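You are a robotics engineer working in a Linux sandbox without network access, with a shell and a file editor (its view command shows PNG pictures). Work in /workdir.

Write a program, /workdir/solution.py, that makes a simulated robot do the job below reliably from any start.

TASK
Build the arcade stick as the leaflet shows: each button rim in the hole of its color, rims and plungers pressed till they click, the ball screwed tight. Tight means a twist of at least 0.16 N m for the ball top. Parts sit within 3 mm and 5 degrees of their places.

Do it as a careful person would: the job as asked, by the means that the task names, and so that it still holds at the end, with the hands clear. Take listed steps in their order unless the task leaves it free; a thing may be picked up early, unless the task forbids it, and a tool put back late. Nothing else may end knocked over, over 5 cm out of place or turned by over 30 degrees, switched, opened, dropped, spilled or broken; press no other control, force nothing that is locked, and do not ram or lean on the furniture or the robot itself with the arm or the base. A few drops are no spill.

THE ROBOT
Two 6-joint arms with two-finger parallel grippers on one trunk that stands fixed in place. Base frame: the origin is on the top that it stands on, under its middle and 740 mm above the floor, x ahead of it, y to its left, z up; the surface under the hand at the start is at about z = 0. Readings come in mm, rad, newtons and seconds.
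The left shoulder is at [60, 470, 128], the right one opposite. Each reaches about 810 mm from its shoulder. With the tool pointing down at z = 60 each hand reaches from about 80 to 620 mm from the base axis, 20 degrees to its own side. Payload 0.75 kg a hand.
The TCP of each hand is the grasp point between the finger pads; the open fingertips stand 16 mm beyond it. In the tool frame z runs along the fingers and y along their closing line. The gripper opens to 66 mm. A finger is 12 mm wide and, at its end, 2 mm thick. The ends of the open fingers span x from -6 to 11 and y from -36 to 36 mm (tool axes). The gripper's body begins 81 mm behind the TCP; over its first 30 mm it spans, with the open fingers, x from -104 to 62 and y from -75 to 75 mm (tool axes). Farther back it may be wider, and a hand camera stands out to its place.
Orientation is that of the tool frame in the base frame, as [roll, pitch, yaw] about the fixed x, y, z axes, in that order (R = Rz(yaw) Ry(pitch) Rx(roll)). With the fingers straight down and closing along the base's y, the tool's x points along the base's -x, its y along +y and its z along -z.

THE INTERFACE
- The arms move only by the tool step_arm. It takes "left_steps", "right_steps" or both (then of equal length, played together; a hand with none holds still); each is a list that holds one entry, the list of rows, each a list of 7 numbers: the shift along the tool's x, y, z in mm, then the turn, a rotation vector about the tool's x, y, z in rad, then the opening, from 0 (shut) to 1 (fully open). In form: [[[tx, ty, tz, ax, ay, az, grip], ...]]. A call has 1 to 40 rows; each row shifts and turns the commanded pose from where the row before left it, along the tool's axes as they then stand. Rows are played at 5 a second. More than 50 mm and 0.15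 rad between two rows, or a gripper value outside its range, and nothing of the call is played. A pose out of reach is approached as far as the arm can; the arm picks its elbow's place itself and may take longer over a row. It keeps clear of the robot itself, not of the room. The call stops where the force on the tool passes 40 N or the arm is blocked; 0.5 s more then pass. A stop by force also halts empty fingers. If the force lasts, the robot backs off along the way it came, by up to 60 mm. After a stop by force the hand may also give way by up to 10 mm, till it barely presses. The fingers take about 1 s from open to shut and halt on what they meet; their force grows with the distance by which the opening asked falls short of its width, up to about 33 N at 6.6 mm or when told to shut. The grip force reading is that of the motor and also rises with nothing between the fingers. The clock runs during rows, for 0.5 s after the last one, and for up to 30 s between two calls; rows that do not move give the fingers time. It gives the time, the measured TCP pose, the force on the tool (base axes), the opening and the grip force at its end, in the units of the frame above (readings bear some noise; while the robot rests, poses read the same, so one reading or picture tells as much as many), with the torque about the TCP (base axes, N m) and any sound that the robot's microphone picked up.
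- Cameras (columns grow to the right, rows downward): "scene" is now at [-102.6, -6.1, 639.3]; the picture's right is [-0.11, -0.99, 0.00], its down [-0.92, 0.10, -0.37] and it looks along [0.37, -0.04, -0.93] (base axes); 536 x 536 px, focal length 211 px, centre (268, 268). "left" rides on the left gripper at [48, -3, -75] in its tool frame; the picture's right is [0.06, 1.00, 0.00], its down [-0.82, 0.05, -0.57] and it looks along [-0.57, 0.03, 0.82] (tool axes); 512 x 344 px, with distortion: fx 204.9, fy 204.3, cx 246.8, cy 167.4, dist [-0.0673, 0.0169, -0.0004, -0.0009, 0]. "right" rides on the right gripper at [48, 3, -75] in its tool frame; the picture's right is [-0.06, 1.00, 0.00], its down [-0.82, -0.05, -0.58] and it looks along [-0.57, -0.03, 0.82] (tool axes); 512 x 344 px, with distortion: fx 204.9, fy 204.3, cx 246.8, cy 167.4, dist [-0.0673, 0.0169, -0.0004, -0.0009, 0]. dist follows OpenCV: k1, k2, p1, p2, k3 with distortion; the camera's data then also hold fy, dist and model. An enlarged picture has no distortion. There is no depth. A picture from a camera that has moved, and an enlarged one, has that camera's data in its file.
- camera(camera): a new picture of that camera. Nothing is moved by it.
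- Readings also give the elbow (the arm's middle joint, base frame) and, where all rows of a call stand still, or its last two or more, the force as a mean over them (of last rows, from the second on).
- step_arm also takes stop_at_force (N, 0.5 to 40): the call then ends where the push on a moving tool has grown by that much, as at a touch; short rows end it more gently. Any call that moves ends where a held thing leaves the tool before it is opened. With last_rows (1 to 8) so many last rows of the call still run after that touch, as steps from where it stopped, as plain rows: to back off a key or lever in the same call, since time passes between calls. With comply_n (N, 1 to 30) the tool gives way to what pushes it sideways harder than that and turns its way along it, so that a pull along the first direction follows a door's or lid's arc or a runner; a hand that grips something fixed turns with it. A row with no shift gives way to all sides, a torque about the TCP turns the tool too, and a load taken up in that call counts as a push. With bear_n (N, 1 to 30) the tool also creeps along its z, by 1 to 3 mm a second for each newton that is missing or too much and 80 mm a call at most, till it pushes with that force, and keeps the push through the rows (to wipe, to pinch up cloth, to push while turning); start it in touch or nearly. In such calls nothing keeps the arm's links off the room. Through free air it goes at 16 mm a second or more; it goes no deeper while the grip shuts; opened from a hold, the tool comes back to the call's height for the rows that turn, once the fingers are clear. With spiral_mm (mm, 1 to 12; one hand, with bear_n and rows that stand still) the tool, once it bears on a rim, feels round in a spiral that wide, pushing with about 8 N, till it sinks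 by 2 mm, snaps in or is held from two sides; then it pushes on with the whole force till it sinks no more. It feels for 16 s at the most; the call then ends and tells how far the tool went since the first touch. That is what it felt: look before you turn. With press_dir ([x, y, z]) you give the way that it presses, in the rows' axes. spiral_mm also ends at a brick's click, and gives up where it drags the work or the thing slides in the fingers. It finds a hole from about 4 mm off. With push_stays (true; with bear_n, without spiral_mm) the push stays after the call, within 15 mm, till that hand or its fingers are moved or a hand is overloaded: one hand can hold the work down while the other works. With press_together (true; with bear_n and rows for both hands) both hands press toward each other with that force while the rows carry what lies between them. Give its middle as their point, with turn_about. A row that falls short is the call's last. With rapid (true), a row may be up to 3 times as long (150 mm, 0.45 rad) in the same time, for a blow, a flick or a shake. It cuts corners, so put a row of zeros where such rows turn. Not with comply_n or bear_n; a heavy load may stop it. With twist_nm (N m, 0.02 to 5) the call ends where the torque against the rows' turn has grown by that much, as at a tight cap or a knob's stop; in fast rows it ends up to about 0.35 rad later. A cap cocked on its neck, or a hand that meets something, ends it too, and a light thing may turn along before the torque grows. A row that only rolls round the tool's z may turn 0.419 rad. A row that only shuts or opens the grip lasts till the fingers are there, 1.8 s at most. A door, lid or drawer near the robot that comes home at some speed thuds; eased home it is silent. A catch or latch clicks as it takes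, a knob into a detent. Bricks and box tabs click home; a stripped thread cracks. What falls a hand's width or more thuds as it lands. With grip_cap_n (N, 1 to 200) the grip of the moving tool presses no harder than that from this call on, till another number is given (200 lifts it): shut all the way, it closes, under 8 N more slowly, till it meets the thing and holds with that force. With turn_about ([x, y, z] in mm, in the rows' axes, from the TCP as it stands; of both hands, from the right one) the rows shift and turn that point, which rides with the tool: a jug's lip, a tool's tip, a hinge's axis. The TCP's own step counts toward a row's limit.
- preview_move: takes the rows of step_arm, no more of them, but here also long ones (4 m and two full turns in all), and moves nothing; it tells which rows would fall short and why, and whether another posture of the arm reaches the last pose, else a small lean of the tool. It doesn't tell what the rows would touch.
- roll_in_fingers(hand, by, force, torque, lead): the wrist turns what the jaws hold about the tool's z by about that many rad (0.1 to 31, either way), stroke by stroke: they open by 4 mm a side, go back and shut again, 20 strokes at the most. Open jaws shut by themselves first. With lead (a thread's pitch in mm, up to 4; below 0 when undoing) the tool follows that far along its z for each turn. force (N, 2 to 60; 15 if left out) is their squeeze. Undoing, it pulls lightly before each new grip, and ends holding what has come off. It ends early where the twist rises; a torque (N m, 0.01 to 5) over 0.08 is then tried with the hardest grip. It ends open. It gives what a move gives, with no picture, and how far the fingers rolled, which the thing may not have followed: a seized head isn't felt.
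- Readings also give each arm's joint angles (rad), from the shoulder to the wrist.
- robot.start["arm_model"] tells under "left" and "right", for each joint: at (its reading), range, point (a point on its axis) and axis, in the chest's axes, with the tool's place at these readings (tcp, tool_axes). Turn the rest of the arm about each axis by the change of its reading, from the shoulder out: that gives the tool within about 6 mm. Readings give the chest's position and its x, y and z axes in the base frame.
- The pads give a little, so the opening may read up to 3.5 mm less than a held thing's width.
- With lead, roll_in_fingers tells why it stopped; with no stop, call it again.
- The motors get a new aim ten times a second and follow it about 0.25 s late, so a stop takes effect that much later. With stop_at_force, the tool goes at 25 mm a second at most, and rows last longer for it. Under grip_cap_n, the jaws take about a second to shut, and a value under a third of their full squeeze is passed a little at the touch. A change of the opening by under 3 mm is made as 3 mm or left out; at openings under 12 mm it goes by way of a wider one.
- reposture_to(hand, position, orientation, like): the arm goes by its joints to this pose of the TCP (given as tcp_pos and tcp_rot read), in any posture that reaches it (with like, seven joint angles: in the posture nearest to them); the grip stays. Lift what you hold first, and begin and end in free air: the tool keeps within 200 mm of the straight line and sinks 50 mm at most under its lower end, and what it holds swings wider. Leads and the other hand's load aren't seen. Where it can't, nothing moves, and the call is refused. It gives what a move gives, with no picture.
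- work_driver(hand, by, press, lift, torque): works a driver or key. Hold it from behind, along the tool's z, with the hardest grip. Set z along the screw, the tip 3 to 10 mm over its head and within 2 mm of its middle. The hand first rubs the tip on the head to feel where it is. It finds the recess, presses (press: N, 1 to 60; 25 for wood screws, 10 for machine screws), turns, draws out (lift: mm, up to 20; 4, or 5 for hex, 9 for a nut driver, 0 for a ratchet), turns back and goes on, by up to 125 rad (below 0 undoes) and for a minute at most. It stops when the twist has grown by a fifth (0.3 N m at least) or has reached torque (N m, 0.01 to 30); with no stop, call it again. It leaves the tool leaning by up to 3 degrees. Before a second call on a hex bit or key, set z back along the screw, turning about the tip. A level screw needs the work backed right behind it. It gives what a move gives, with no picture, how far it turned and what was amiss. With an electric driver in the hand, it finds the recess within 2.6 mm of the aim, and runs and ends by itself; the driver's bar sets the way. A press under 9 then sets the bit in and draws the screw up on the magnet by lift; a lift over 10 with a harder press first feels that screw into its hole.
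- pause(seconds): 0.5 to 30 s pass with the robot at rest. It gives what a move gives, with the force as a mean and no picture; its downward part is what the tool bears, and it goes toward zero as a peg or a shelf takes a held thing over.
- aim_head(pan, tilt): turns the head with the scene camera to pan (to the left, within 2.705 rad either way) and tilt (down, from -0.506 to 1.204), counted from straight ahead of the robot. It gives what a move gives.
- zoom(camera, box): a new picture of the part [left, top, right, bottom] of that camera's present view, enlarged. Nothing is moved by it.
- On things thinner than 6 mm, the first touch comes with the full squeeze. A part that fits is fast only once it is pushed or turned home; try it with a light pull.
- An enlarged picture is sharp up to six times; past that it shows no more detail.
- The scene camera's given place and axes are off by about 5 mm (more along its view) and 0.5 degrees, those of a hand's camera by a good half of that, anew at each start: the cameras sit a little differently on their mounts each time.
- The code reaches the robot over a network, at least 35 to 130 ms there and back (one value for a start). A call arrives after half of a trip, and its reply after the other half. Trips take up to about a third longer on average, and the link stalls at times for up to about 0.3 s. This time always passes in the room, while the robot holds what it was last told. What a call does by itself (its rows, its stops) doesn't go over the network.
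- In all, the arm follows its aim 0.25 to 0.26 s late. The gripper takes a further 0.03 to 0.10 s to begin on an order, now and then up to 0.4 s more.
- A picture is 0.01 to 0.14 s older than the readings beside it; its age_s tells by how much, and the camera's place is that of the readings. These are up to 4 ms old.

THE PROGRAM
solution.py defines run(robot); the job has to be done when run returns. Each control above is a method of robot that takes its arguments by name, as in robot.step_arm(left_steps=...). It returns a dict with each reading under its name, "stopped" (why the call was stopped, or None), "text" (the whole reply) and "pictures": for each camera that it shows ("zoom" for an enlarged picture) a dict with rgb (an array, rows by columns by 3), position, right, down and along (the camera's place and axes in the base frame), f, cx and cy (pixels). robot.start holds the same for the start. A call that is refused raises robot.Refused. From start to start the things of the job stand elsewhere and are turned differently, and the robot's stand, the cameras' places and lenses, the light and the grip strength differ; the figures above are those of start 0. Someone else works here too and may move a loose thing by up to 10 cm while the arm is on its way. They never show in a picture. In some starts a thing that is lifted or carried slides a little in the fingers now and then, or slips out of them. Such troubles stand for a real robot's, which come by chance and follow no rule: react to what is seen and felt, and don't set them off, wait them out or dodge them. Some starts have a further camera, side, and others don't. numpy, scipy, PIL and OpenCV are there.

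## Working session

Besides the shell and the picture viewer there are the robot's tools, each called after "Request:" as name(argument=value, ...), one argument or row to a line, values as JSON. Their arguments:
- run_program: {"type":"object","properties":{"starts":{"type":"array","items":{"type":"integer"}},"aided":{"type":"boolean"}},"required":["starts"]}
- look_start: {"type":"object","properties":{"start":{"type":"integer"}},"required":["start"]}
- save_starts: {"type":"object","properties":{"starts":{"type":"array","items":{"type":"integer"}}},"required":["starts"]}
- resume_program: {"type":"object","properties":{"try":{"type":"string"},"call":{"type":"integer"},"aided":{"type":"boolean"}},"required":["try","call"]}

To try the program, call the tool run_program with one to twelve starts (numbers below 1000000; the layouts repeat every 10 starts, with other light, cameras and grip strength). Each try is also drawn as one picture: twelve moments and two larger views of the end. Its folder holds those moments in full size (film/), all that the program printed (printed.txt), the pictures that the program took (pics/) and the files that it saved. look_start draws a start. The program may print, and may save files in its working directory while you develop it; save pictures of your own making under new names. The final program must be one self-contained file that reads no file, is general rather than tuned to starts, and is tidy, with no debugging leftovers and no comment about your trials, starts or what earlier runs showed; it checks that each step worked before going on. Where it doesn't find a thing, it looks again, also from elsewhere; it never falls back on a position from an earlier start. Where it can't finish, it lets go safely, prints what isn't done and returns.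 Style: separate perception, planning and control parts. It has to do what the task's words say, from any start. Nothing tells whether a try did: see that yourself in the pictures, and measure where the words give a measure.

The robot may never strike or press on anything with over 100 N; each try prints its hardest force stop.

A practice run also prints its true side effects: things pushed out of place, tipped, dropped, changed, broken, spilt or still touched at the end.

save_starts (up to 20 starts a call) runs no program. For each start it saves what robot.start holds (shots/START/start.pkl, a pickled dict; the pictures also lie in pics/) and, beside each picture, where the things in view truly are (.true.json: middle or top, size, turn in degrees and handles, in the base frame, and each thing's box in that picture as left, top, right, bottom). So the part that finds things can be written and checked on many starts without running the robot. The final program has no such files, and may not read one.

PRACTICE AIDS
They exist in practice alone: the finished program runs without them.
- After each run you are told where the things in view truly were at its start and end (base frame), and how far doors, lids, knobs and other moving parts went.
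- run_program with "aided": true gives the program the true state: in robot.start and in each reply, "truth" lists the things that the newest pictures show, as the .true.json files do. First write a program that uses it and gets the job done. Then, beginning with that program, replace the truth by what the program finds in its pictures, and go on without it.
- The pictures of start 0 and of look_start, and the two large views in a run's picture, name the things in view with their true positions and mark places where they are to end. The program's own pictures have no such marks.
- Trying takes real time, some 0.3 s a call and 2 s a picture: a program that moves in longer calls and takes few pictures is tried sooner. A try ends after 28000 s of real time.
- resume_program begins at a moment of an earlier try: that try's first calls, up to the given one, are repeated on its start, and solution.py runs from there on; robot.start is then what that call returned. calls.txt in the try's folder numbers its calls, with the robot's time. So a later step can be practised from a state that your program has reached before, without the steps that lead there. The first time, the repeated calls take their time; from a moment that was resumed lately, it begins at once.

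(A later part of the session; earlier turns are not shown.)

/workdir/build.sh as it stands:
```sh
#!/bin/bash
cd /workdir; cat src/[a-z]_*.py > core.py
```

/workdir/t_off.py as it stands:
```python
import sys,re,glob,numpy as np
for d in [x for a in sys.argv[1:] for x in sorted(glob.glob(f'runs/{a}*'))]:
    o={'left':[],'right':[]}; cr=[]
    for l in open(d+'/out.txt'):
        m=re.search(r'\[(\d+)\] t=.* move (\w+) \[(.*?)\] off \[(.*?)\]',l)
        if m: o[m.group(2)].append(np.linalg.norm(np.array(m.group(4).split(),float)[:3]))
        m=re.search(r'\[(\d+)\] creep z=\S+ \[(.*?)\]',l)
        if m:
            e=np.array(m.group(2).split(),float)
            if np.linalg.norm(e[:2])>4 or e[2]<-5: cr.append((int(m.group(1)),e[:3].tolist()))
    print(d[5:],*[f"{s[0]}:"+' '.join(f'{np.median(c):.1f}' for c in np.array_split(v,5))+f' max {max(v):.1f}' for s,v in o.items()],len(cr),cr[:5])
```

Request:
run_program(
  starts=[143,144,145,146,147,148,149,150,151,152],
)

```text
start 143: the program ran to its end; ended at 1691 s after 1364 calls; force stops 1, the hardest at 40 N; side effects: none; picture: runs/050_start143/film.png
truly, at the start (base frame, mm): arcade stick case middle [183.0, -55.0, 47.0], turned -83.0 degrees; dust cover middle [385.0, -288.0, 15.0], turned -93.0 degrees; shaft sleeve middle [419.0, -432.0, 7.0], turned 91.0 degrees; red button rim middle [332.0, 137.0, 12.0], turned 157.0 degrees; yellow button rim middle [269.0, 244.0, 12.0], turned -54.0 degrees; green button rim middle [194.0, 243.0, 12.0], turned 173.0 degrees; blue button rim middle [119.0, 190.0, 12.0], turned -152.0 degrees; orange button rim middle [296.0, 428.0, 12.0], turned 82.0 degrees; purple button rim middle [267.0, 325.0, 12.0], turned -32.0 degrees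; pink button rim middle [419.0, 220.0, 12.0], turned 168.0 degrees; teal button rim middle [336.0, 59.0, 12.0], turned -83.0 degrees; white plunger middle [218.0, -336.0, 11.0], turned 119.0 degrees; white plunger middle [253.0, -285.0, 11.0], turned 75.0 degrees; white plunger middle [322.0, -258.0, 11.0], turned 79.0 degrees; white plunger middle [452.0, -392.0, 11.0], turned 30.0 degrees; white plunger middle [333.0, -78.0, 11.0], turned -93.0 degrees
truly, at the end (base frame, mm): arcade stick case middle [182.0, -56.0, 47.0], turned -82.0 degrees; dust cover middle [150.0, 32.0, 54.0], turned -60.0 degrees; red button rim middle [180.0, -44.0, 48.0], turned -174.0 degrees; yellow button rim middle [197.0, -90.0, 48.0], turned 21.0 degrees; green button rim middle [199.0, -138.0, 48.0], turned -58.0 degrees; blue button rim middle [130.0, -47.0, 48.0], turned -103.0 degrees; orange button rim middle [147.0, -93.0, 48.0], turned -29.0 degrees; purple button rim middle [149.0, -141.0, 48.0], turned -123.0 degrees; pink button rim middle [251.0, -119.0, 48.0], turned 168.0 degrees; teal button rim middle [257.0, -163.0, 48.0], turned -81.0 degrees; white plunger middle [147.0, -93.0, 56.0], turned 152.0 degrees; white plunger middle [197.0, -90.0, 56.0], turned 107.0 degrees; white plunger middle [199.0, -138.0, 56.0], turned 105.0 degrees; white plunger middle [180.0, -44.0, 56.0], turned 77.0 degrees; white plunger middle [149.0, -141.0, 56.0], turned -78.0 degrees; white plunger middle [130.0, -47.0, 56.0], turned -8.0 degrees

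start 144: the program ran to its end; ended at 1586 s after 1293 calls; force stops 0; side effects: none; picture: runs/050_start144/film.png
truly, at the start (base frame, mm): arcade stick case middle [255.0, -50.0, 47.0], turned -90.0 degrees; dust cover middle [367.0, -284.0, 15.0], turned -87.0 degrees; shaft sleeve middle [424.0, -156.0, 14.0], turned -61.0 degrees; red button rim middle [64.0, 322.0, 12.0], turned 175.0 degrees; yellow button rim middle [219.0, 239.0, 12.0], turned -109.0 degrees; green button rim middle [258.0, 164.0, 12.0], turned -162.0 degrees; blue button rim middle [217.0, 316.0, 12.0], turned -125.0 degrees; orange button rim middle [328.0, 249.0, 12.0], turned 76.0 degrees; purple button rim middle [129.0, 316.0, 12.0], turned 69.0 degrees; pink button rim middle [26.0, 220.0, 12.0], turned -73.0 degrees; teal button rim middle [137.0, 249.0, 12.0], turned -86.0 degrees; white plunger middle [36.0, -164.0, 11.0], turned 46.0 degrees; white plunger middle [300.0, -264.0, 11.0], turned -1.0 degrees; white plunger middle [265.0, -329.0, 11.0], turned -63.0 degrees; white plunger middle [102.0, -237.0, 11.0], turned 28.0 degrees; white plunger middle [377.0, -208.0, 11.0], turned 122.0 degrees
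truly, at the end (base frame, mm): arcade stick case middle [254.0, -51.0, 47.0], turned -90.0 degrees; dust cover middle [234.0, 41.0, 54.0], turned 46.0 degrees; shaft sleeve middle [234.0, 41.0, 69.0], turned 15.0 degrees; red button rim middle [254.0, -39.0, 48.0], turned -20.0 degrees; yellow button rim middle [264.0, -87.0, 48.0], turned -168.0 degrees; green button rim middle [261.0, -135.0, 48.0], turned -84.0 degrees; blue button rim middle [204.0, -35.0, 48.0], turned -63.0 degrees; orange button rim middle [214.0, -83.0, 48.0], turned -152.0 degrees; purple button rim middle [211.0, -131.0, 48.0], turned 173.0 degrees; pink button rim middle [315.0, -122.0, 48.0], turned 47.0 degrees; teal button rim middle [315.0, -166.0, 48.0], turned -175.0 degrees; white plunger middle [204.0, -35.0, 56.0], turned 31.0 degrees; white plunger middle [264.0, -87.0, 56.0], turned 14.0 degrees; white plunger middle [211.0, -131.0, 56.0], turned -32.0 degrees; white plunger middle [214.0, -83.0, 56.0], turned 11.0 degrees; white plunger middle [261.0, -135.0, 56.0], turned 136.0 degrees

start 145: the program ran to its end; ended at 1591 s after 1364 calls; force stops 0; side effects: none; picture: runs/050_start145/film.png
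truly, at the start (base frame, mm): arcade stick case middle [325.0, -8.0, 47.0], turned -91.0 degrees; dust cover middle [398.0, -237.0, 15.0], turned -90.0 degrees; shaft sleeve middle [347.0, -268.0, 14.0], turned 177.0 degrees; red button rim middle [184.0, 3.0, 12.0], turned -44.0 degrees; yellow button rim middle [104.0, 202.0, 12.0], turned -166.0 degrees; green button rim middle [369.0, 240.0, 12.0], turned 55.0 degrees; blue button rim middle [214.0, 410.0, 12.0], turned 84.0 degrees; orange button rim middle [459.0, 293.0, 12.0], turned -37.0 degrees; purple button rim middle [451.0, 421.0, 12.0], turned -123.0 degrees; pink button rim middle [231.0, 317.0, 12.0], turned 85.0 degrees; teal button rim middle [164.0, 184.0, 12.0], turned 156.0 degrees; white plunger middle [340.0, -455.0, 11.0], turned 5.0 degrees; white plunger middle [542.0, -276.0, 11.0], turned 47.0 degrees; white plunger middle [78.0, -51.0, 11.0], turned -15.0 degrees; white plunger middle [245.0, -240.0, 11.0], turned 35.0 degrees; white plunger middle [411.0, -471.0, 11.0], turned -126.0 degrees
truly, at the end (base frame, mm): arcade stick case middle [325.0, -7.0, 47.0], turned -91.0 degrees; dust cover middle [306.0, 84.0, 54.0], turned -90.0 degrees; shaft sleeve middle [307.0, 85.0, 69.0], turned -122.0 degrees; red button rim middle [325.0, 5.0, 48.0], turned 32.0 degrees; yellow button rim middle [334.0, -44.0, 48.0], turned 133.0 degrees; green button rim middle [329.0, -91.0, 48.0], turned 128.0 degrees; blue button rim middle [275.0, 10.0, 48.0], turned 160.0 degrees; orange button rim middle [284.0, -39.0, 48.0], turned -96.0 degrees; purple button rim middle [279.0, -87.0, 48.0], turned -3.0 degrees; pink button rim middle [384.0, -80.0, 48.0], turned -18.0 degrees; teal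 button rim middle [383.0, -124.0, 48.0], turned 96.0 degrees; white plunger middle [334.0, -44.0, 56.0], turned -86.0 degrees; white plunger middle [279.0, -87.0, 56.0], turned 80.0 degrees; white plunger middle [284.0, -39.0, 56.0], turned -55.0 degrees; white plunger middle [325.0, 5.0, 56.0], turned -54.0 degrees; white plunger middle [329.0, -91.0, 56.0], turned -66.0 degrees

start 146: the program ran to its end; ended at 1594 s after 1291 calls; force stops 0; side effects: none; picture: runs/050_start146/film.png
truly, at the start (base frame, mm): arcade stick case middle [341.0, 9.0, 47.0], turned -1.0 degrees; dust cover middle [420.0, -244.0, 15.0], turned -98.0 degrees; shaft sleeve middle [299.0, -402.0, 14.0], turned -11.0 degrees; red button rim middle [461.0, 273.0, 12.0], turned -141.0 degrees; yellow button rim middle [251.0, 161.0, 12.0], turned 136.0 degrees; green button rim middle [427.0, 146.0, 12.0], turned 74.0 degrees; blue button rim middle [238.0, 299.0, 12.0], turned 63.0 degrees; orange button rim middle [477.0, 390.0, 12.0], turned -19.0 degrees; purple button rim middle [154.0, 237.0, 12.0], turned 87.0 degrees; pink button rim middle [302.0, 275.0, 12.0], turned -131.0 degrees; teal button rim middle [174.0, 326.0, 12.0], turned 125.0 degrees; white plunger middle [277.0, -172.0, 11.0], turned -54.0 degrees; white plunger middle [589.0, -363.0, 11.0], turned -162.0 degrees; white plunger middle [134.0, -117.0, 11.0], turned 176.0 degrees; white plunger middle [220.0, -256.0, 11.0], turned -161.0 degrees; white plunger middle [143.0, 56.0, 11.0], turned -179.0 degrees
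truly, at the end (base frame, mm): arcade stick case middle [340.0, 7.0, 47.0], turned 0.0 degrees; dust cover middle [248.0, -13.0, 54.0], turned 28.0 degrees; red button rim middle [328.0, 7.0, 48.0], turned -32.0 degrees; yellow button rim middle [376.0, 17.0, 48.0], turned 93.0 degrees; green button rim middle [424.0, 13.0, 48.0], turned 107.0 degrees; blue button rim middle [324.0, -43.0, 48.0], turned -11.0 degrees; orange button rim middle [372.0, -33.0, 48.0], turned -86.0 degrees; purple button rim middle [420.0, -37.0, 48.0], turned -170.0 degrees; pink button rim middle [412.0, 67.0, 48.0], turned -25.0 degrees; teal button rim middle [456.0, 67.0, 48.0], turned -129.0 degrees; white plunger middle [376.0, 17.0, 56.0], turned -5.0 degrees; white plunger middle [324.0, -43.0, 56.0], turned -119.0 degrees; white plunger middle [420.0, -37.0, 56.0], turned 71.0 degrees; white plunger middle [328.0, 7.0, 56.0], turned 108.0 degrees; white plunger middle [424.0, 13.0, 56.0], turned -134.0 degrees; white plunger middle [372.0, -33.0, 56.0], turned -82.0 degrees

start 147: the program ran to its end; ended at 1400 s after 1250 calls; force stops 0; side effects: none; picture: runs/050_start147/film.png
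truly, at the start (base frame, mm): arcade stick case middle [280.0, 0.0, 47.0], turned -97.0 degrees; dust cover middle [432.0, -224.0, 15.0], turned -99.0 degrees; shaft sleeve middle [525.0, -288.0, 14.0], turned 21.0 degrees; red button rim middle [154.0, 226.0, 12.0], turned -145.0 degrees; yellow button rim middle [426.0, 266.0, 12.0], turned 106.0 degrees; green button rim middle [264.0, 286.0, 12.0], turned 37.0 degrees; blue button rim middle [366.0, 247.0, 12.0], turned -67.0 degrees; orange button rim middle [406.0, 408.0, 12.0], turned 101.0 degrees; purple button rim middle [554.0, 268.0, 12.0], turned 74.0 degrees; pink button rim middle [429.0, -18.0, 12.0], turned -63.0 degrees; teal button rim middle [456.0, 166.0, 12.0], turned -89.0 degrees; white plunger middle [87.0, -105.0, 11.0], turned 1.0 degrees; white plunger middle [157.0, -242.0, 11.0], turned -80.0 degrees; white plunger middle [130.0, -80.0, 11.0], turned 168.0 degrees; white plunger middle [307.0, -227.0, 11.0], turned -131.0 degrees; white plunger middle [275.0, -351.0, 11.0], turned -81.0 degrees
truly, at the end (base frame, mm): arcade stick case middle [280.0, 1.0, 47.0], turned -97.0 degrees; dust cover middle [271.0, 94.0, 54.0], turned -85.0 degrees; shaft sleeve middle [271.0, 94.0, 69.0], turned 52.0 degrees; red button rim middle [281.0, 12.0, 48.0], turned -70.0 degrees; yellow button rim middle [285.0, -36.0, 48.0], turned 49.0 degrees; green button rim middle [275.0, -84.0, 48.0], turned 128.0 degrees; blue button rim middle [232.0, 23.0, 48.0], turned -99.0 degrees; orange button rim middle [236.0, -26.0, 48.0], turned 26.0 degrees; purple button rim middle [226.0, -73.0, 48.0], turned 17.0 degrees; pink button rim middle [330.0, -78.0, 48.0], turned -49.0 degrees; teal button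 rim middle [325.0, -122.0, 48.0], turned -104.0 degrees; white plunger middle [236.0, -26.0, 56.0], turned -15.0 degrees; white plunger middle [232.0, 23.0, 56.0], turned -150.0 degrees; white plunger middle [226.0, -73.0, 56.0], turned 151.0 degrees; white plunger middle [281.0, 12.0, 56.0], turned 152.0 degrees; white plunger middle [275.0, -84.0, 56.0], turned -47.0 degrees

start 148: the program ran to its end; ended at 1443 s after 1287 calls; force stops 0; side effects: none; picture: runs/050_start148/film.png
truly, at the start (base frame, mm): arcade stick case middle [312.0, -10.0, 47.0], turned 87.0 degrees; dust cover middle [459.0, -180.0, 15.0], turned -92.0 degrees; shaft sleeve middle [150.0, -104.0, 14.0], turned -169.0 degrees; red button rim middle [470.0, 196.0, 12.0], turned -3.0 degrees; yellow button rim middle [132.0, 20.0, 12.0], turned -59.0 degrees; green button rim middle [164.0, 278.0, 12.0], turned -8.0 degrees; blue button rim middle [392.0, 380.0, 12.0], turned 130.0 degrees; orange button rim middle [263.0, 410.0, 12.0], turned 166.0 degrees; purple button rim middle [312.0, 285.0, 12.0], turned 113.0 degrees; pink button rim middle [241.0, 232.0, 12.0], turned -158.0 degrees; teal button rim middle [311.0, 208.0, 12.0], turned 16.0 degrees; white plunger middle [264.0, -244.0, 11.0], turned -18.0 degrees; white plunger middle [525.0, -349.0, 11.0], turned 126.0 degrees; white plunger middle [98.0, -224.0, 11.0], turned 62.0 degrees; white plunger middle [159.0, -42.0, 11.0], turned -178.0 degrees; white plunger middle [454.0, 96.0, 11.0], turned -8.0 degrees
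truly, at the end (base frame, mm): arcade stick case middle [311.0, -10.0, 47.0], turned 87.0 degrees; dust cover middle [326.0, -103.0, 54.0], turned -31.0 degrees; red button rim middle [311.0, -22.0, 48.0], turned -30.0 degrees; yellow button rim middle [303.0, 26.0, 48.0], turned 60.0 degrees; green button rim middle [310.0, 74.0, 48.0], turned -8.0 degrees; blue button rim middle [361.0, -29.0, 48.0], turned 55.0 degrees; orange button rim middle [353.0, 20.0, 48.0], turned 27.0 degrees; purple button rim middle [359.0, 67.0, 48.0], turned -160.0 degrees; pink button rim middle [255.0, 65.0, 48.0], turned -157.0 degrees; teal button rim middle [257.0, 108.0, 48.0], turned 2.0 degrees; white plunger middle [353.0, 20.0, 56.0], turned 45.0 degrees; white plunger middle [311.0, -22.0, 56.0], turned -142.0 degrees; white plunger middle [361.0, -29.0, 56.0], turned 113.0 degrees; white plunger middle [310.0, 74.0, 56.0], turned -165.0 degrees; white plunger middle [303.0, 26.0, 56.0], turned -19.0 degrees; white plunger middle [359.0, 67.0, 56.0], turned -107.0 degrees

start 149: the program ran to its end; ended at 1465 s after 1270 calls; force stops 0; side effects: none; picture: runs/050_start149/film.png
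truly, at the start (base frame, mm): arcade stick case middle [289.0, 3.0, 47.0], turned -95.0 degrees; dust cover middle [418.0, -226.0, 15.0], turned -86.0 degrees; shaft sleeve middle [375.0, -432.0, 14.0], turned -16.0 degrees; red button rim middle [443.0, 26.0, 12.0], turned 119.0 degrees; yellow button rim middle [152.0, 322.0, 12.0], turned -125.0 degrees; green button rim middle [231.0, 250.0, 12.0], turned 89.0 degrees; blue button rim middle [89.0, 168.0, 12.0], turned 101.0 degrees; orange button rim middle [343.0, 313.0, 12.0], turned 6.0 degrees; purple button rim middle [157.0, 211.0, 12.0], turned -79.0 degrees; pink button rim middle [485.0, 397.0, 12.0], turned 4.0 degrees; teal button rim middle [424.0, -48.0, 12.0], turned 0.0 degrees; white plunger middle [266.0, -409.0, 11.0], turned 142.0 degrees; white plunger middle [101.0, -76.0, 11.0], turned 98.0 degrees; white plunger middle [475.0, -150.0, 11.0], turned 28.0 degrees; white plunger middle [57.0, -112.0, 11.0], turned -78.0 degrees; white plunger middle [427.0, -158.0, 11.0], turned 149.0 degrees
truly, at the end (base frame, mm): arcade stick case middle [289.0, 4.0, 47.0], turned -95.0 degrees; dust cover middle [277.0, 97.0, 54.0], turned -89.0 degrees; shaft sleeve middle [277.0, 96.0, 69.0], turned -107.0 degrees; red button rim middle [290.0, 15.0, 48.0], turned 88.0 degrees; yellow button rim middle [295.0, -33.0, 48.0], turned 39.0 degrees; green button rim middle [287.0, -81.0, 48.0], turned 180.0 degrees; blue button rim middle [240.0, 24.0, 48.0], turned 147.0 degrees; orange button rim middle [246.0, -25.0, 48.0], turned -54.0 degrees; purple button rim middle [237.0, -72.0, 48.0], turned 57.0 degrees; pink button rim middle [342.0, -74.0, 48.0], turned 134.0 degrees; teal button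 rim middle [338.0, -117.0, 48.0], turned 15.0 degrees; white plunger middle [290.0, 15.0, 56.0], turned 111.0 degrees; white plunger middle [237.0, -72.0, 56.0], turned 82.0 degrees; white plunger middle [240.0, 24.0, 56.0], turned 54.0 degrees; white plunger middle [246.0, -25.0, 56.0], turned -93.0 degrees; white plunger middle [295.0, -33.0, 56.0], turned 166.0 degrees

start 150: the program ran to its end; ended at 1409 s after 1214 calls; force stops 0; side effects: none; picture: runs/050_start150/film.png
truly, at the start (base frame, mm): arcade stick case middle [208.0, -60.0, 47.0], turned -89.0 degrees; dust cover middle [370.0, -267.0, 15.0], turned -86.0 degrees; shaft sleeve middle [303.0, -456.0, 14.0], turned -64.0 degrees; red button rim middle [253.0, 263.0, 12.0], turned -81.0 degrees; yellow button rim middle [11.0, 285.0, 12.0], turned 122.0 degrees; green button rim middle [316.0, 261.0, 12.0], turned -148.0 degrees; blue button rim middle [327.0, 137.0, 12.0], turned -165.0 degrees; orange button rim middle [491.0, 220.0, 12.0], turned 63.0 degrees; purple button rim middle [71.0, 165.0, 12.0], turned -130.0 degrees; pink button rim middle [414.0, -49.0, 12.0], turned 152.0 degrees; teal button rim middle [401.0, 266.0, 12.0], turned 40.0 degrees; white plunger middle [55.0, -240.0, 11.0], turned -169.0 degrees; white plunger middle [402.0, -175.0, 11.0], turned -86.0 degrees; white plunger middle [6.0, -124.0, 11.0], turned -115.0 degrees; white plunger middle [257.0, -325.0, 11.0], turned 109.0 degrees; white plunger middle [433.0, -456.0, 11.0], turned 101.0 degrees
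truly, at the end (base frame, mm): arcade stick case middle [207.0, -60.0, 47.0], turned -88.0 degrees; dust cover middle [184.0, 31.0, 54.0], turned 62.0 degrees; red button rim middle [207.0, -48.0, 48.0], turned -3.0 degrees; yellow button rim middle [218.0, -96.0, 48.0], turned 61.0 degrees; green button rim middle [216.0, -144.0, 48.0], turned -54.0 degrees; blue button rim middle [157.0, -46.0, 48.0], turned -104.0 degrees; orange button rim middle [168.0, -93.0, 48.0], turned 20.0 degrees; purple button rim middle [166.0, -142.0, 48.0], turned 158.0 degrees; pink button rim middle [269.0, -130.0, 48.0], turned 157.0 degrees; teal button rim middle [271.0, -174.0, 48.0], turned 100.0 degrees; white plunger middle [207.0, -48.0, 56.0], turned -180.0 degrees; white plunger middle [166.0, -142.0, 56.0], turned -58.0 degrees; white plunger middle [168.0, -93.0, 56.0], turned -144.0 degrees; white plunger middle [218.0, -96.0, 56.0], turned 134.0 degrees; white plunger middle [216.0, -144.0, 56.0], turned 166.0 degrees; white plunger middle [157.0, -46.0, 56.0], turned 77.0 degrees

start 151: the program ran to its end; ended at 1470 s after 1243 calls; force stops 0; side effects: none; picture: runs/050_start151/film.png
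truly, at the start (base frame, mm): arcade stick case middle [266.0, 38.0, 47.0], turned -153.0 degrees; dust cover middle [382.0, -157.0, 15.0], turned -90.0 degrees; red button rim middle [39.0, 306.0, 12.0], turned 122.0 degrees; yellow button rim middle [317.0, 407.0, 12.0], turned 5.0 degrees; green button rim middle [325.0, 347.0, 12.0], turned -160.0 degrees; blue button rim middle [205.0, 245.0, 12.0], turned 155.0 degrees; orange button rim middle [247.0, 339.0, 12.0], turned 71.0 degrees; purple button rim middle [128.0, 263.0, 12.0], turned -92.0 degrees; teal button rim middle [285.0, 254.0, 12.0], turned 3.0 degrees; white plunger middle [445.0, -376.0, 11.0], turned 60.0 degrees; white plunger middle [584.0, -210.0, 11.0], turned 163.0 degrees; white plunger middle [289.0, -296.0, 11.0], turned 146.0 degrees; white plunger middle [263.0, -388.0, 11.0], turned 166.0 degrees; white plunger middle [467.0, -197.0, 11.0], turned -44.0 degrees; white plunger middle [253.0, -434.0, 11.0], turned 88.0 degrees; small black plunger middle [451.0, -329.0, 9.0], turned 2.0 degrees
truly, at the end (base frame, mm): arcade stick case middle [266.0, 40.0, 47.0], turned -153.0 degrees; dust cover middle [338.0, 100.0, 54.0], turned -138.0 degrees; red button rim middle [277.0, 45.0, 48.0], turned 79.0 degrees; yellow button rim middle [239.0, 14.0, 48.0], turned 65.0 degrees; green button rim middle [194.0, -5.0, 48.0], turned 156.0 degrees; blue button rim middle [257.0, 91.0, 48.0], turned 141.0 degrees; orange button rim middle [219.0, 60.0, 48.0], turned 42.0 degrees; teal button rim middle [191.0, -67.0, 48.0], turned 76.0 degrees; white plunger middle [257.0, 91.0, 56.0], turned -148.0 degrees; white plunger middle [277.0, 45.0, 56.0], turned 130.0 degrees; white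 plunger middle [219.0, 60.0, 56.0], turned -47.0 degrees; ball top middle [338.0, 100.0, 100.0], turned -27.0 degrees; orange bottle hood middle [310.0, 650.0, 24.0], turned -90.0 degrees; teal bottle collar middle [205.0, 650.0, 10.0], turned -90.0 degrees; peg block middle [382.0, -225.0, 11.0], turned -90.0 degrees; teal bottle hood middle [310.0, 750.0, 24.0], turned -90.0 degrees

start 152: the program ran to its end; ended at 1513 s after 1267 calls; force stops 0; side effects: none; picture: runs/050_start152/film.png
truly, at the start (base frame, mm): arcade stick case middle [286.0, 12.0, 47.0], turned -92.0 degrees; dust cover middle [459.0, -138.0, 15.0], turned -93.0 degrees; shaft sleeve middle [166.0, -385.0, 14.0], turned -162.0 degrees; red button rim middle [373.0, 288.0, 12.0], turned 66.0 degrees; yellow button rim middle [407.0, 209.0, 12.0], turned -19.0 degrees; green button rim middle [375.0, 467.0, 12.0], turned 33.0 degrees; blue button rim middle [307.0, 270.0, 12.0], turned 63.0 degrees; orange button rim middle [435.0, 44.0, 12.0], turned 56.0 degrees; purple button rim middle [148.0, 284.0, 12.0], turned -35.0 degrees; pink button rim middle [248.0, 231.0, 12.0], turned 70.0 degrees; teal button rim middle [432.0, 143.0, 12.0], turned -161.0 degrees; white plunger middle [142.0, 38.0, 11.0], turned 139.0 degrees; white plunger middle [306.0, -279.0, 11.0], turned 179.0 degrees; white plunger middle [359.0, -454.0, 11.0], turned 9.0 degrees; white plunger middle [524.0, -304.0, 11.0], turned -149.0 degrees; white plunger middle [85.0, -155.0, 11.0], turned -38.0 degrees
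truly, at the end (base frame, mm): arcade stick case middle [285.0, 12.0, 47.0], turned -92.0 degrees; dust cover middle [268.0, 104.0, 54.0], turned 43.0 degrees; shaft sleeve middle [269.0, 105.0, 69.0], turned 65.0 degrees; red button rim middle [286.0, 24.0, 48.0], turned 143.0 degrees; yellow button rim middle [294.0, -24.0, 48.0], turned -74.0 degrees; green button rim middle [288.0, -72.0, 48.0], turned 170.0 degrees; blue button rim middle [236.0, 30.0, 48.0], turned 35.0 degrees; orange button rim middle [244.0, -18.0, 48.0], turned 28.0 degrees; purple button rim middle [239.0, -66.0, 48.0], turned 101.0 degrees; pink button rim middle [343.0, -62.0, 48.0], turned 9.0 degrees; teal button rim middle [341.0, -106.0, 48.0], turned -157.0 degrees; white plunger middle [286.0, 24.0, 56.0], turned -150.0 degrees; white plunger middle [294.0, -24.0, 56.0], turned 104.0 degrees; white plunger middle [288.0, -72.0, 56.0], turned 71.0 degrees; white plunger middle [236.0, 30.0, 56.0], turned -97.0 degrees; white plunger middle [244.0, -18.0, 56.0], turned -55.0 degrees
```

```bash
cd /workdir; python3 summ.py 050; python3 t_off.py 050; cat t_ins.py; python3 t_ins.py 050 2>&1 | tail -30
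```

```text
===== 050_start143 done 19
(3) [382] (left hand): the force on the tool passed its limit at 40 N 
(6) [495] orange rim in its hole: the orange rim is not where it was
(9) [663] via black plunger in the pink rim 
(17) [1089] sleeve on the shaft: the case is not where it was
(18) [1153] PREVIEW right hand would fall short: row 31, 32, 33 (row 31: the arm would meet the robot's body; short by 8.0 mm and 0.0 rad; ano
(18) [1154] PREVIEW right hand would fall short: row 34, 35, 36 (row 34: the arm would meet the robot's body; short by 8.0 mm and 0.0 rad; ano
(18) [1155] PREVIEW right hand would fall short: row 35, 36, 37 (row 35: the arm would meet the robot's body; short by 12.0 mm and 0.0 rad; an
(18) [1158] PREVIEW right hand would fall short: row 26, 27 (row 26: the arm would meet the robot's body; short by 23.0 mm and 0.017 rad; anot
(18) [1159] PREVIEW right hand would fall short: row 26 (row 26: the arm would meet the robot's body; short by 25.0 mm and 0.017 rad; another 
(18) [1160] PREVIEW right hand would fall short: row 27 (row 27: the arm would meet the robot's body; short by 23.0 mm and 0.0 rad; another po
(18) [1163] PREVIEW right hand would fall short: row 19, 20, 21 (row 19: the arm would meet the robot's body; short by 16.0 mm and 0.0 rad; an
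(18) [1164] PREVIEW right hand would fall short: row 19, 20, 21 (row 19: the arm would meet the robot's body; short by 17.0 mm and 0.0 rad; an
(18) [1165] PREVIEW right hand would fall short: row 35, 36, 37 (row 35: the arm would meet the robot's body; short by 17.0 mm and 0.0 rad; an
(18) [1168] PREVIEW right hand would fall short: row 20, 21, 22 (row 20: the arm would meet the robot's body; short by 14.0 mm and 0.0 rad; an
(18) [1169] PREVIEW right hand would fall short: row 19, 20, 21 (row 19: the arm would meet the robot's body; short by 12.0 mm and 0.0 rad; an
(18) [1170] PREVIEW right hand would fall short: row 19, 20, 21 (row 19: the arm would meet the robot's body; short by 13.0 mm and 0.0 rad; an
(18) [1174] via ball on the shaft 
(19) [1364] END 1364 1691.2 2163.8565690517426
===== 050_start144 done 19
(8) [620] via black plunger in the teal rim 
(9) [697] via black plunger in the pink rim 
(9) [701] black plunger in the pink rim: the black plunger is not where it was
(9) [713] via black plunger in the pink rim 
(19) [1293] END 1293 1586.4 1957.7920849323273
===== 050_start145 done 19
(9) [765] black plunger in the pink rim: the black plunger did not click
(18) [1192] via ball on the shaft 
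(19) [1364] END 1364 1590.5 1976.5340988636017
===== 050_start146 done 19
(8) [623] black plunger in the teal rim: the case is not where it was
(9) [707] via black plunger in the pink rim 
(19) [1291] END 1291 1593.8 1973.1239507198334
===== 050_start147 done 19
(9) [639] via black plunger in the pink rim 
(18) [1079] via ball on the shaft 
(19) [1250] END 1250 1399.5 1746.8093116283417
===== 050_start148 done 19
(19) [1287] END 1287 1443.0 1853.4549436569214
===== 050_start149 done 19
(1) [234] pink rim in its hole: the pink rim is not where it was
(9) [653] via black plunger in the pink rim 
(18) [1100] via ball on the shaft 
(19) [1270] END 1270 1465.5 1833.3400676250458
===== 050_start150 done 19
(9) [642] via black plunger in the pink rim 
(19) [1214] END 1214 1408.8 1789.7628183364868
===== 050_start151 done 19
(18) [1072] via ball on the shaft 
(19) [1243] END 1243 1470.4 1848.569901227951
===== 050_start152 done 19
(8) [580] via black plunger in the teal rim 
(9) [654] via black plunger in the pink rim 
(18) [1096] via ball on the shaft 
(19) [1267] END 1267 1513.0 1849.199901342392
050_start143 l:2.0 1.1 1.8 1.6 1.4 max 4.2 r:1.4 1.2 1.5 1.3 1.7 max 3.3 0 []
050_start144 l:2.1 1.5 2.1 1.8 1.4 max 3.9 r:1.8 1.7 1.4 1.2 1.6 max 3.8 2 [(323, [-0.9, 1.3, -5.5]), (1267, [0.3, -0.4, -6.6])]
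050_start145 l:1.6 1.4 1.3 1.4 1.3 max 3.9 r:1.5 0.9 1.3 1.8 1.7 max 3.2 0 []
050_start146 l:1.3 1.7 1.5 1.5 1.7 max 3.1 r:1.2 1.2 1.5 1.2 1.4 max 4.3 1 [(667, [-2.9, -1.9, -5.2])]
050_start147 l:1.1 1.1 2.9 1.9 1.6 max 4.5 r:1.9 2.0 1.7 1.6 1.4 max 3.4 0 []
050_start148 l:1.2 1.1 1.3 1.3 1.5 max 2.6 r:1.4 0.9 1.8 1.3 1.4 max 3.0 0 []
050_start149 l:1.7 1.1 1.5 1.4 1.4 max 3.1 r:1.3 1.5 1.5 1.9 2.0 max 3.1 1 [(1076, [-0.8, -1.2, -5.2])]
050_start150 l:1.4 1.1 1.8 1.1 2.3 max 2.9 r:1.7 1.4 1.4 1.1 1.9 max 3.6 0 []
050_start151 l:1.3 1.4 1.2 1.2 1.0 max 2.9 r:1.3 1.3 1.2 1.3 1.7 max 4.7 0 []
050_start152 l:1.6 2.4 2.4 2.1 2.7 max 4.2 r:2.0 1.5 1.8 1.4 2.1 max 3.5 0 []
import re,glob,collections,sys
tot=collections.defaultdict(list)
for d in sorted(sum((glob.glob(f'runs/{p}*') for p in sys.argv[1:]),[])):
    txt=open(d+'/out.txt').read()
    for blk in re.split(r'\n(?=== \[)',txt)[1:]:
        h=blk.split('\n')[0]
        if ' final ' not in h: continue
        kind=re.search(r't=\S+ (.*?) (in|on) ',h).group(1); kind='rim' if 'rim' in kind else kind
        n=len(re.findall('see_held fit',blk))//2
        if n: tot[kind].append((n,d[-3:],re.search(r'place z \[(.*)\]',h).group(1).split(',')[2]))
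for k,v in tot.items():
    print(k,len(v),sorted(collections.Counter(n for n,_,_ in v).items()),[x for x in v if x[0]>1][:14])
rim 80 [(1, 76), (2, 3), (3, 1)] [(2, '145', ' -0.92'), (2, '145', ' -0.92'), (2, '146', ' -0.92'), (3, '148', ' -0.97')]
black plunger 21 [(1, 21)] []
white plunger 60 [(1, 58), (2, 1), (3, 1)] [(2, '145', ' -0.92'), (3, '148', ' -0.97')]
dust cover 10 [(1, 10)] []
sleeve 11 [(1, 11)] []
ball 10 [(1, 10)] []
```

```bash
cd /workdir && ./build.sh; awk 'length>100' core.py | wc -l; wc -l core.py; ls; ls runs | tail -15
```

```text
0
2218 core.py
__pycache__
a.png
b.png
build.sh
c.png
cal.pkl
core.py
dev.py
devrun.py
droptest.py
dsum.sh
e1.py
e2.py
e3.py
e4.py
ed.py
ends.py
exp1.py
exp2.py
fit1.pkl
fit1.py
full.py
m0.png
m1.png
mk.py
montage.py
offl.py
old
pics
plot.py
r137.py
runs
seq.py
shots
solution.py
src
st137.pkl
start0
summ.py
t_arm.py
t_ball.py
t_ball2.py
t_black.py
t_cal.py
t_cal2.py
t_cal3.py
t_case.py
t_case2.py
t_cast.py
t_clear.py
t_col.py
t_drift.py
t_fing.py
t_fing2.py
t_fric.py
t_fric2.py
t_fric3.py
t_hollow.py
t_id.py
t_id2.py
t_id3.py
t_id4.py
t_ins.py
t_ins2.py
t_j.py
t_k.py
t_k2.py
t_k3.py
t_lab.py
t_leaf.py
t_leaf2.py
t_multi.py
t_off.py
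t_paint.py
t_paint2.py
t_plan.py
t_r2.py
t_r3.py
t_r4.py
t_rec.py
t_rec2.py
t_replay.py
t_replay2.py
t_replay3.py
t_ring.py
t_route.py
t_self.py
t_self2.py
t_self3.py
t_self4.py
t_shape.py
t_slide.py
t_sp.py
t_str.py
t_sv.py
t_sv2.py
t_top.py
t_tri.py
t_tri2.py
t_v.py
t_wb.py
t_wb2.py
t_wb3.py
tile.py
tri.pkl
truth.py
zz.py
zz2.py
045_start137
046_start137
047_start137
048_start137
049_start137
050_start143
050_start144
050_start145
050_start146
050_start147
050_start148
050_start149
050_start150
050_start151
050_start152
```

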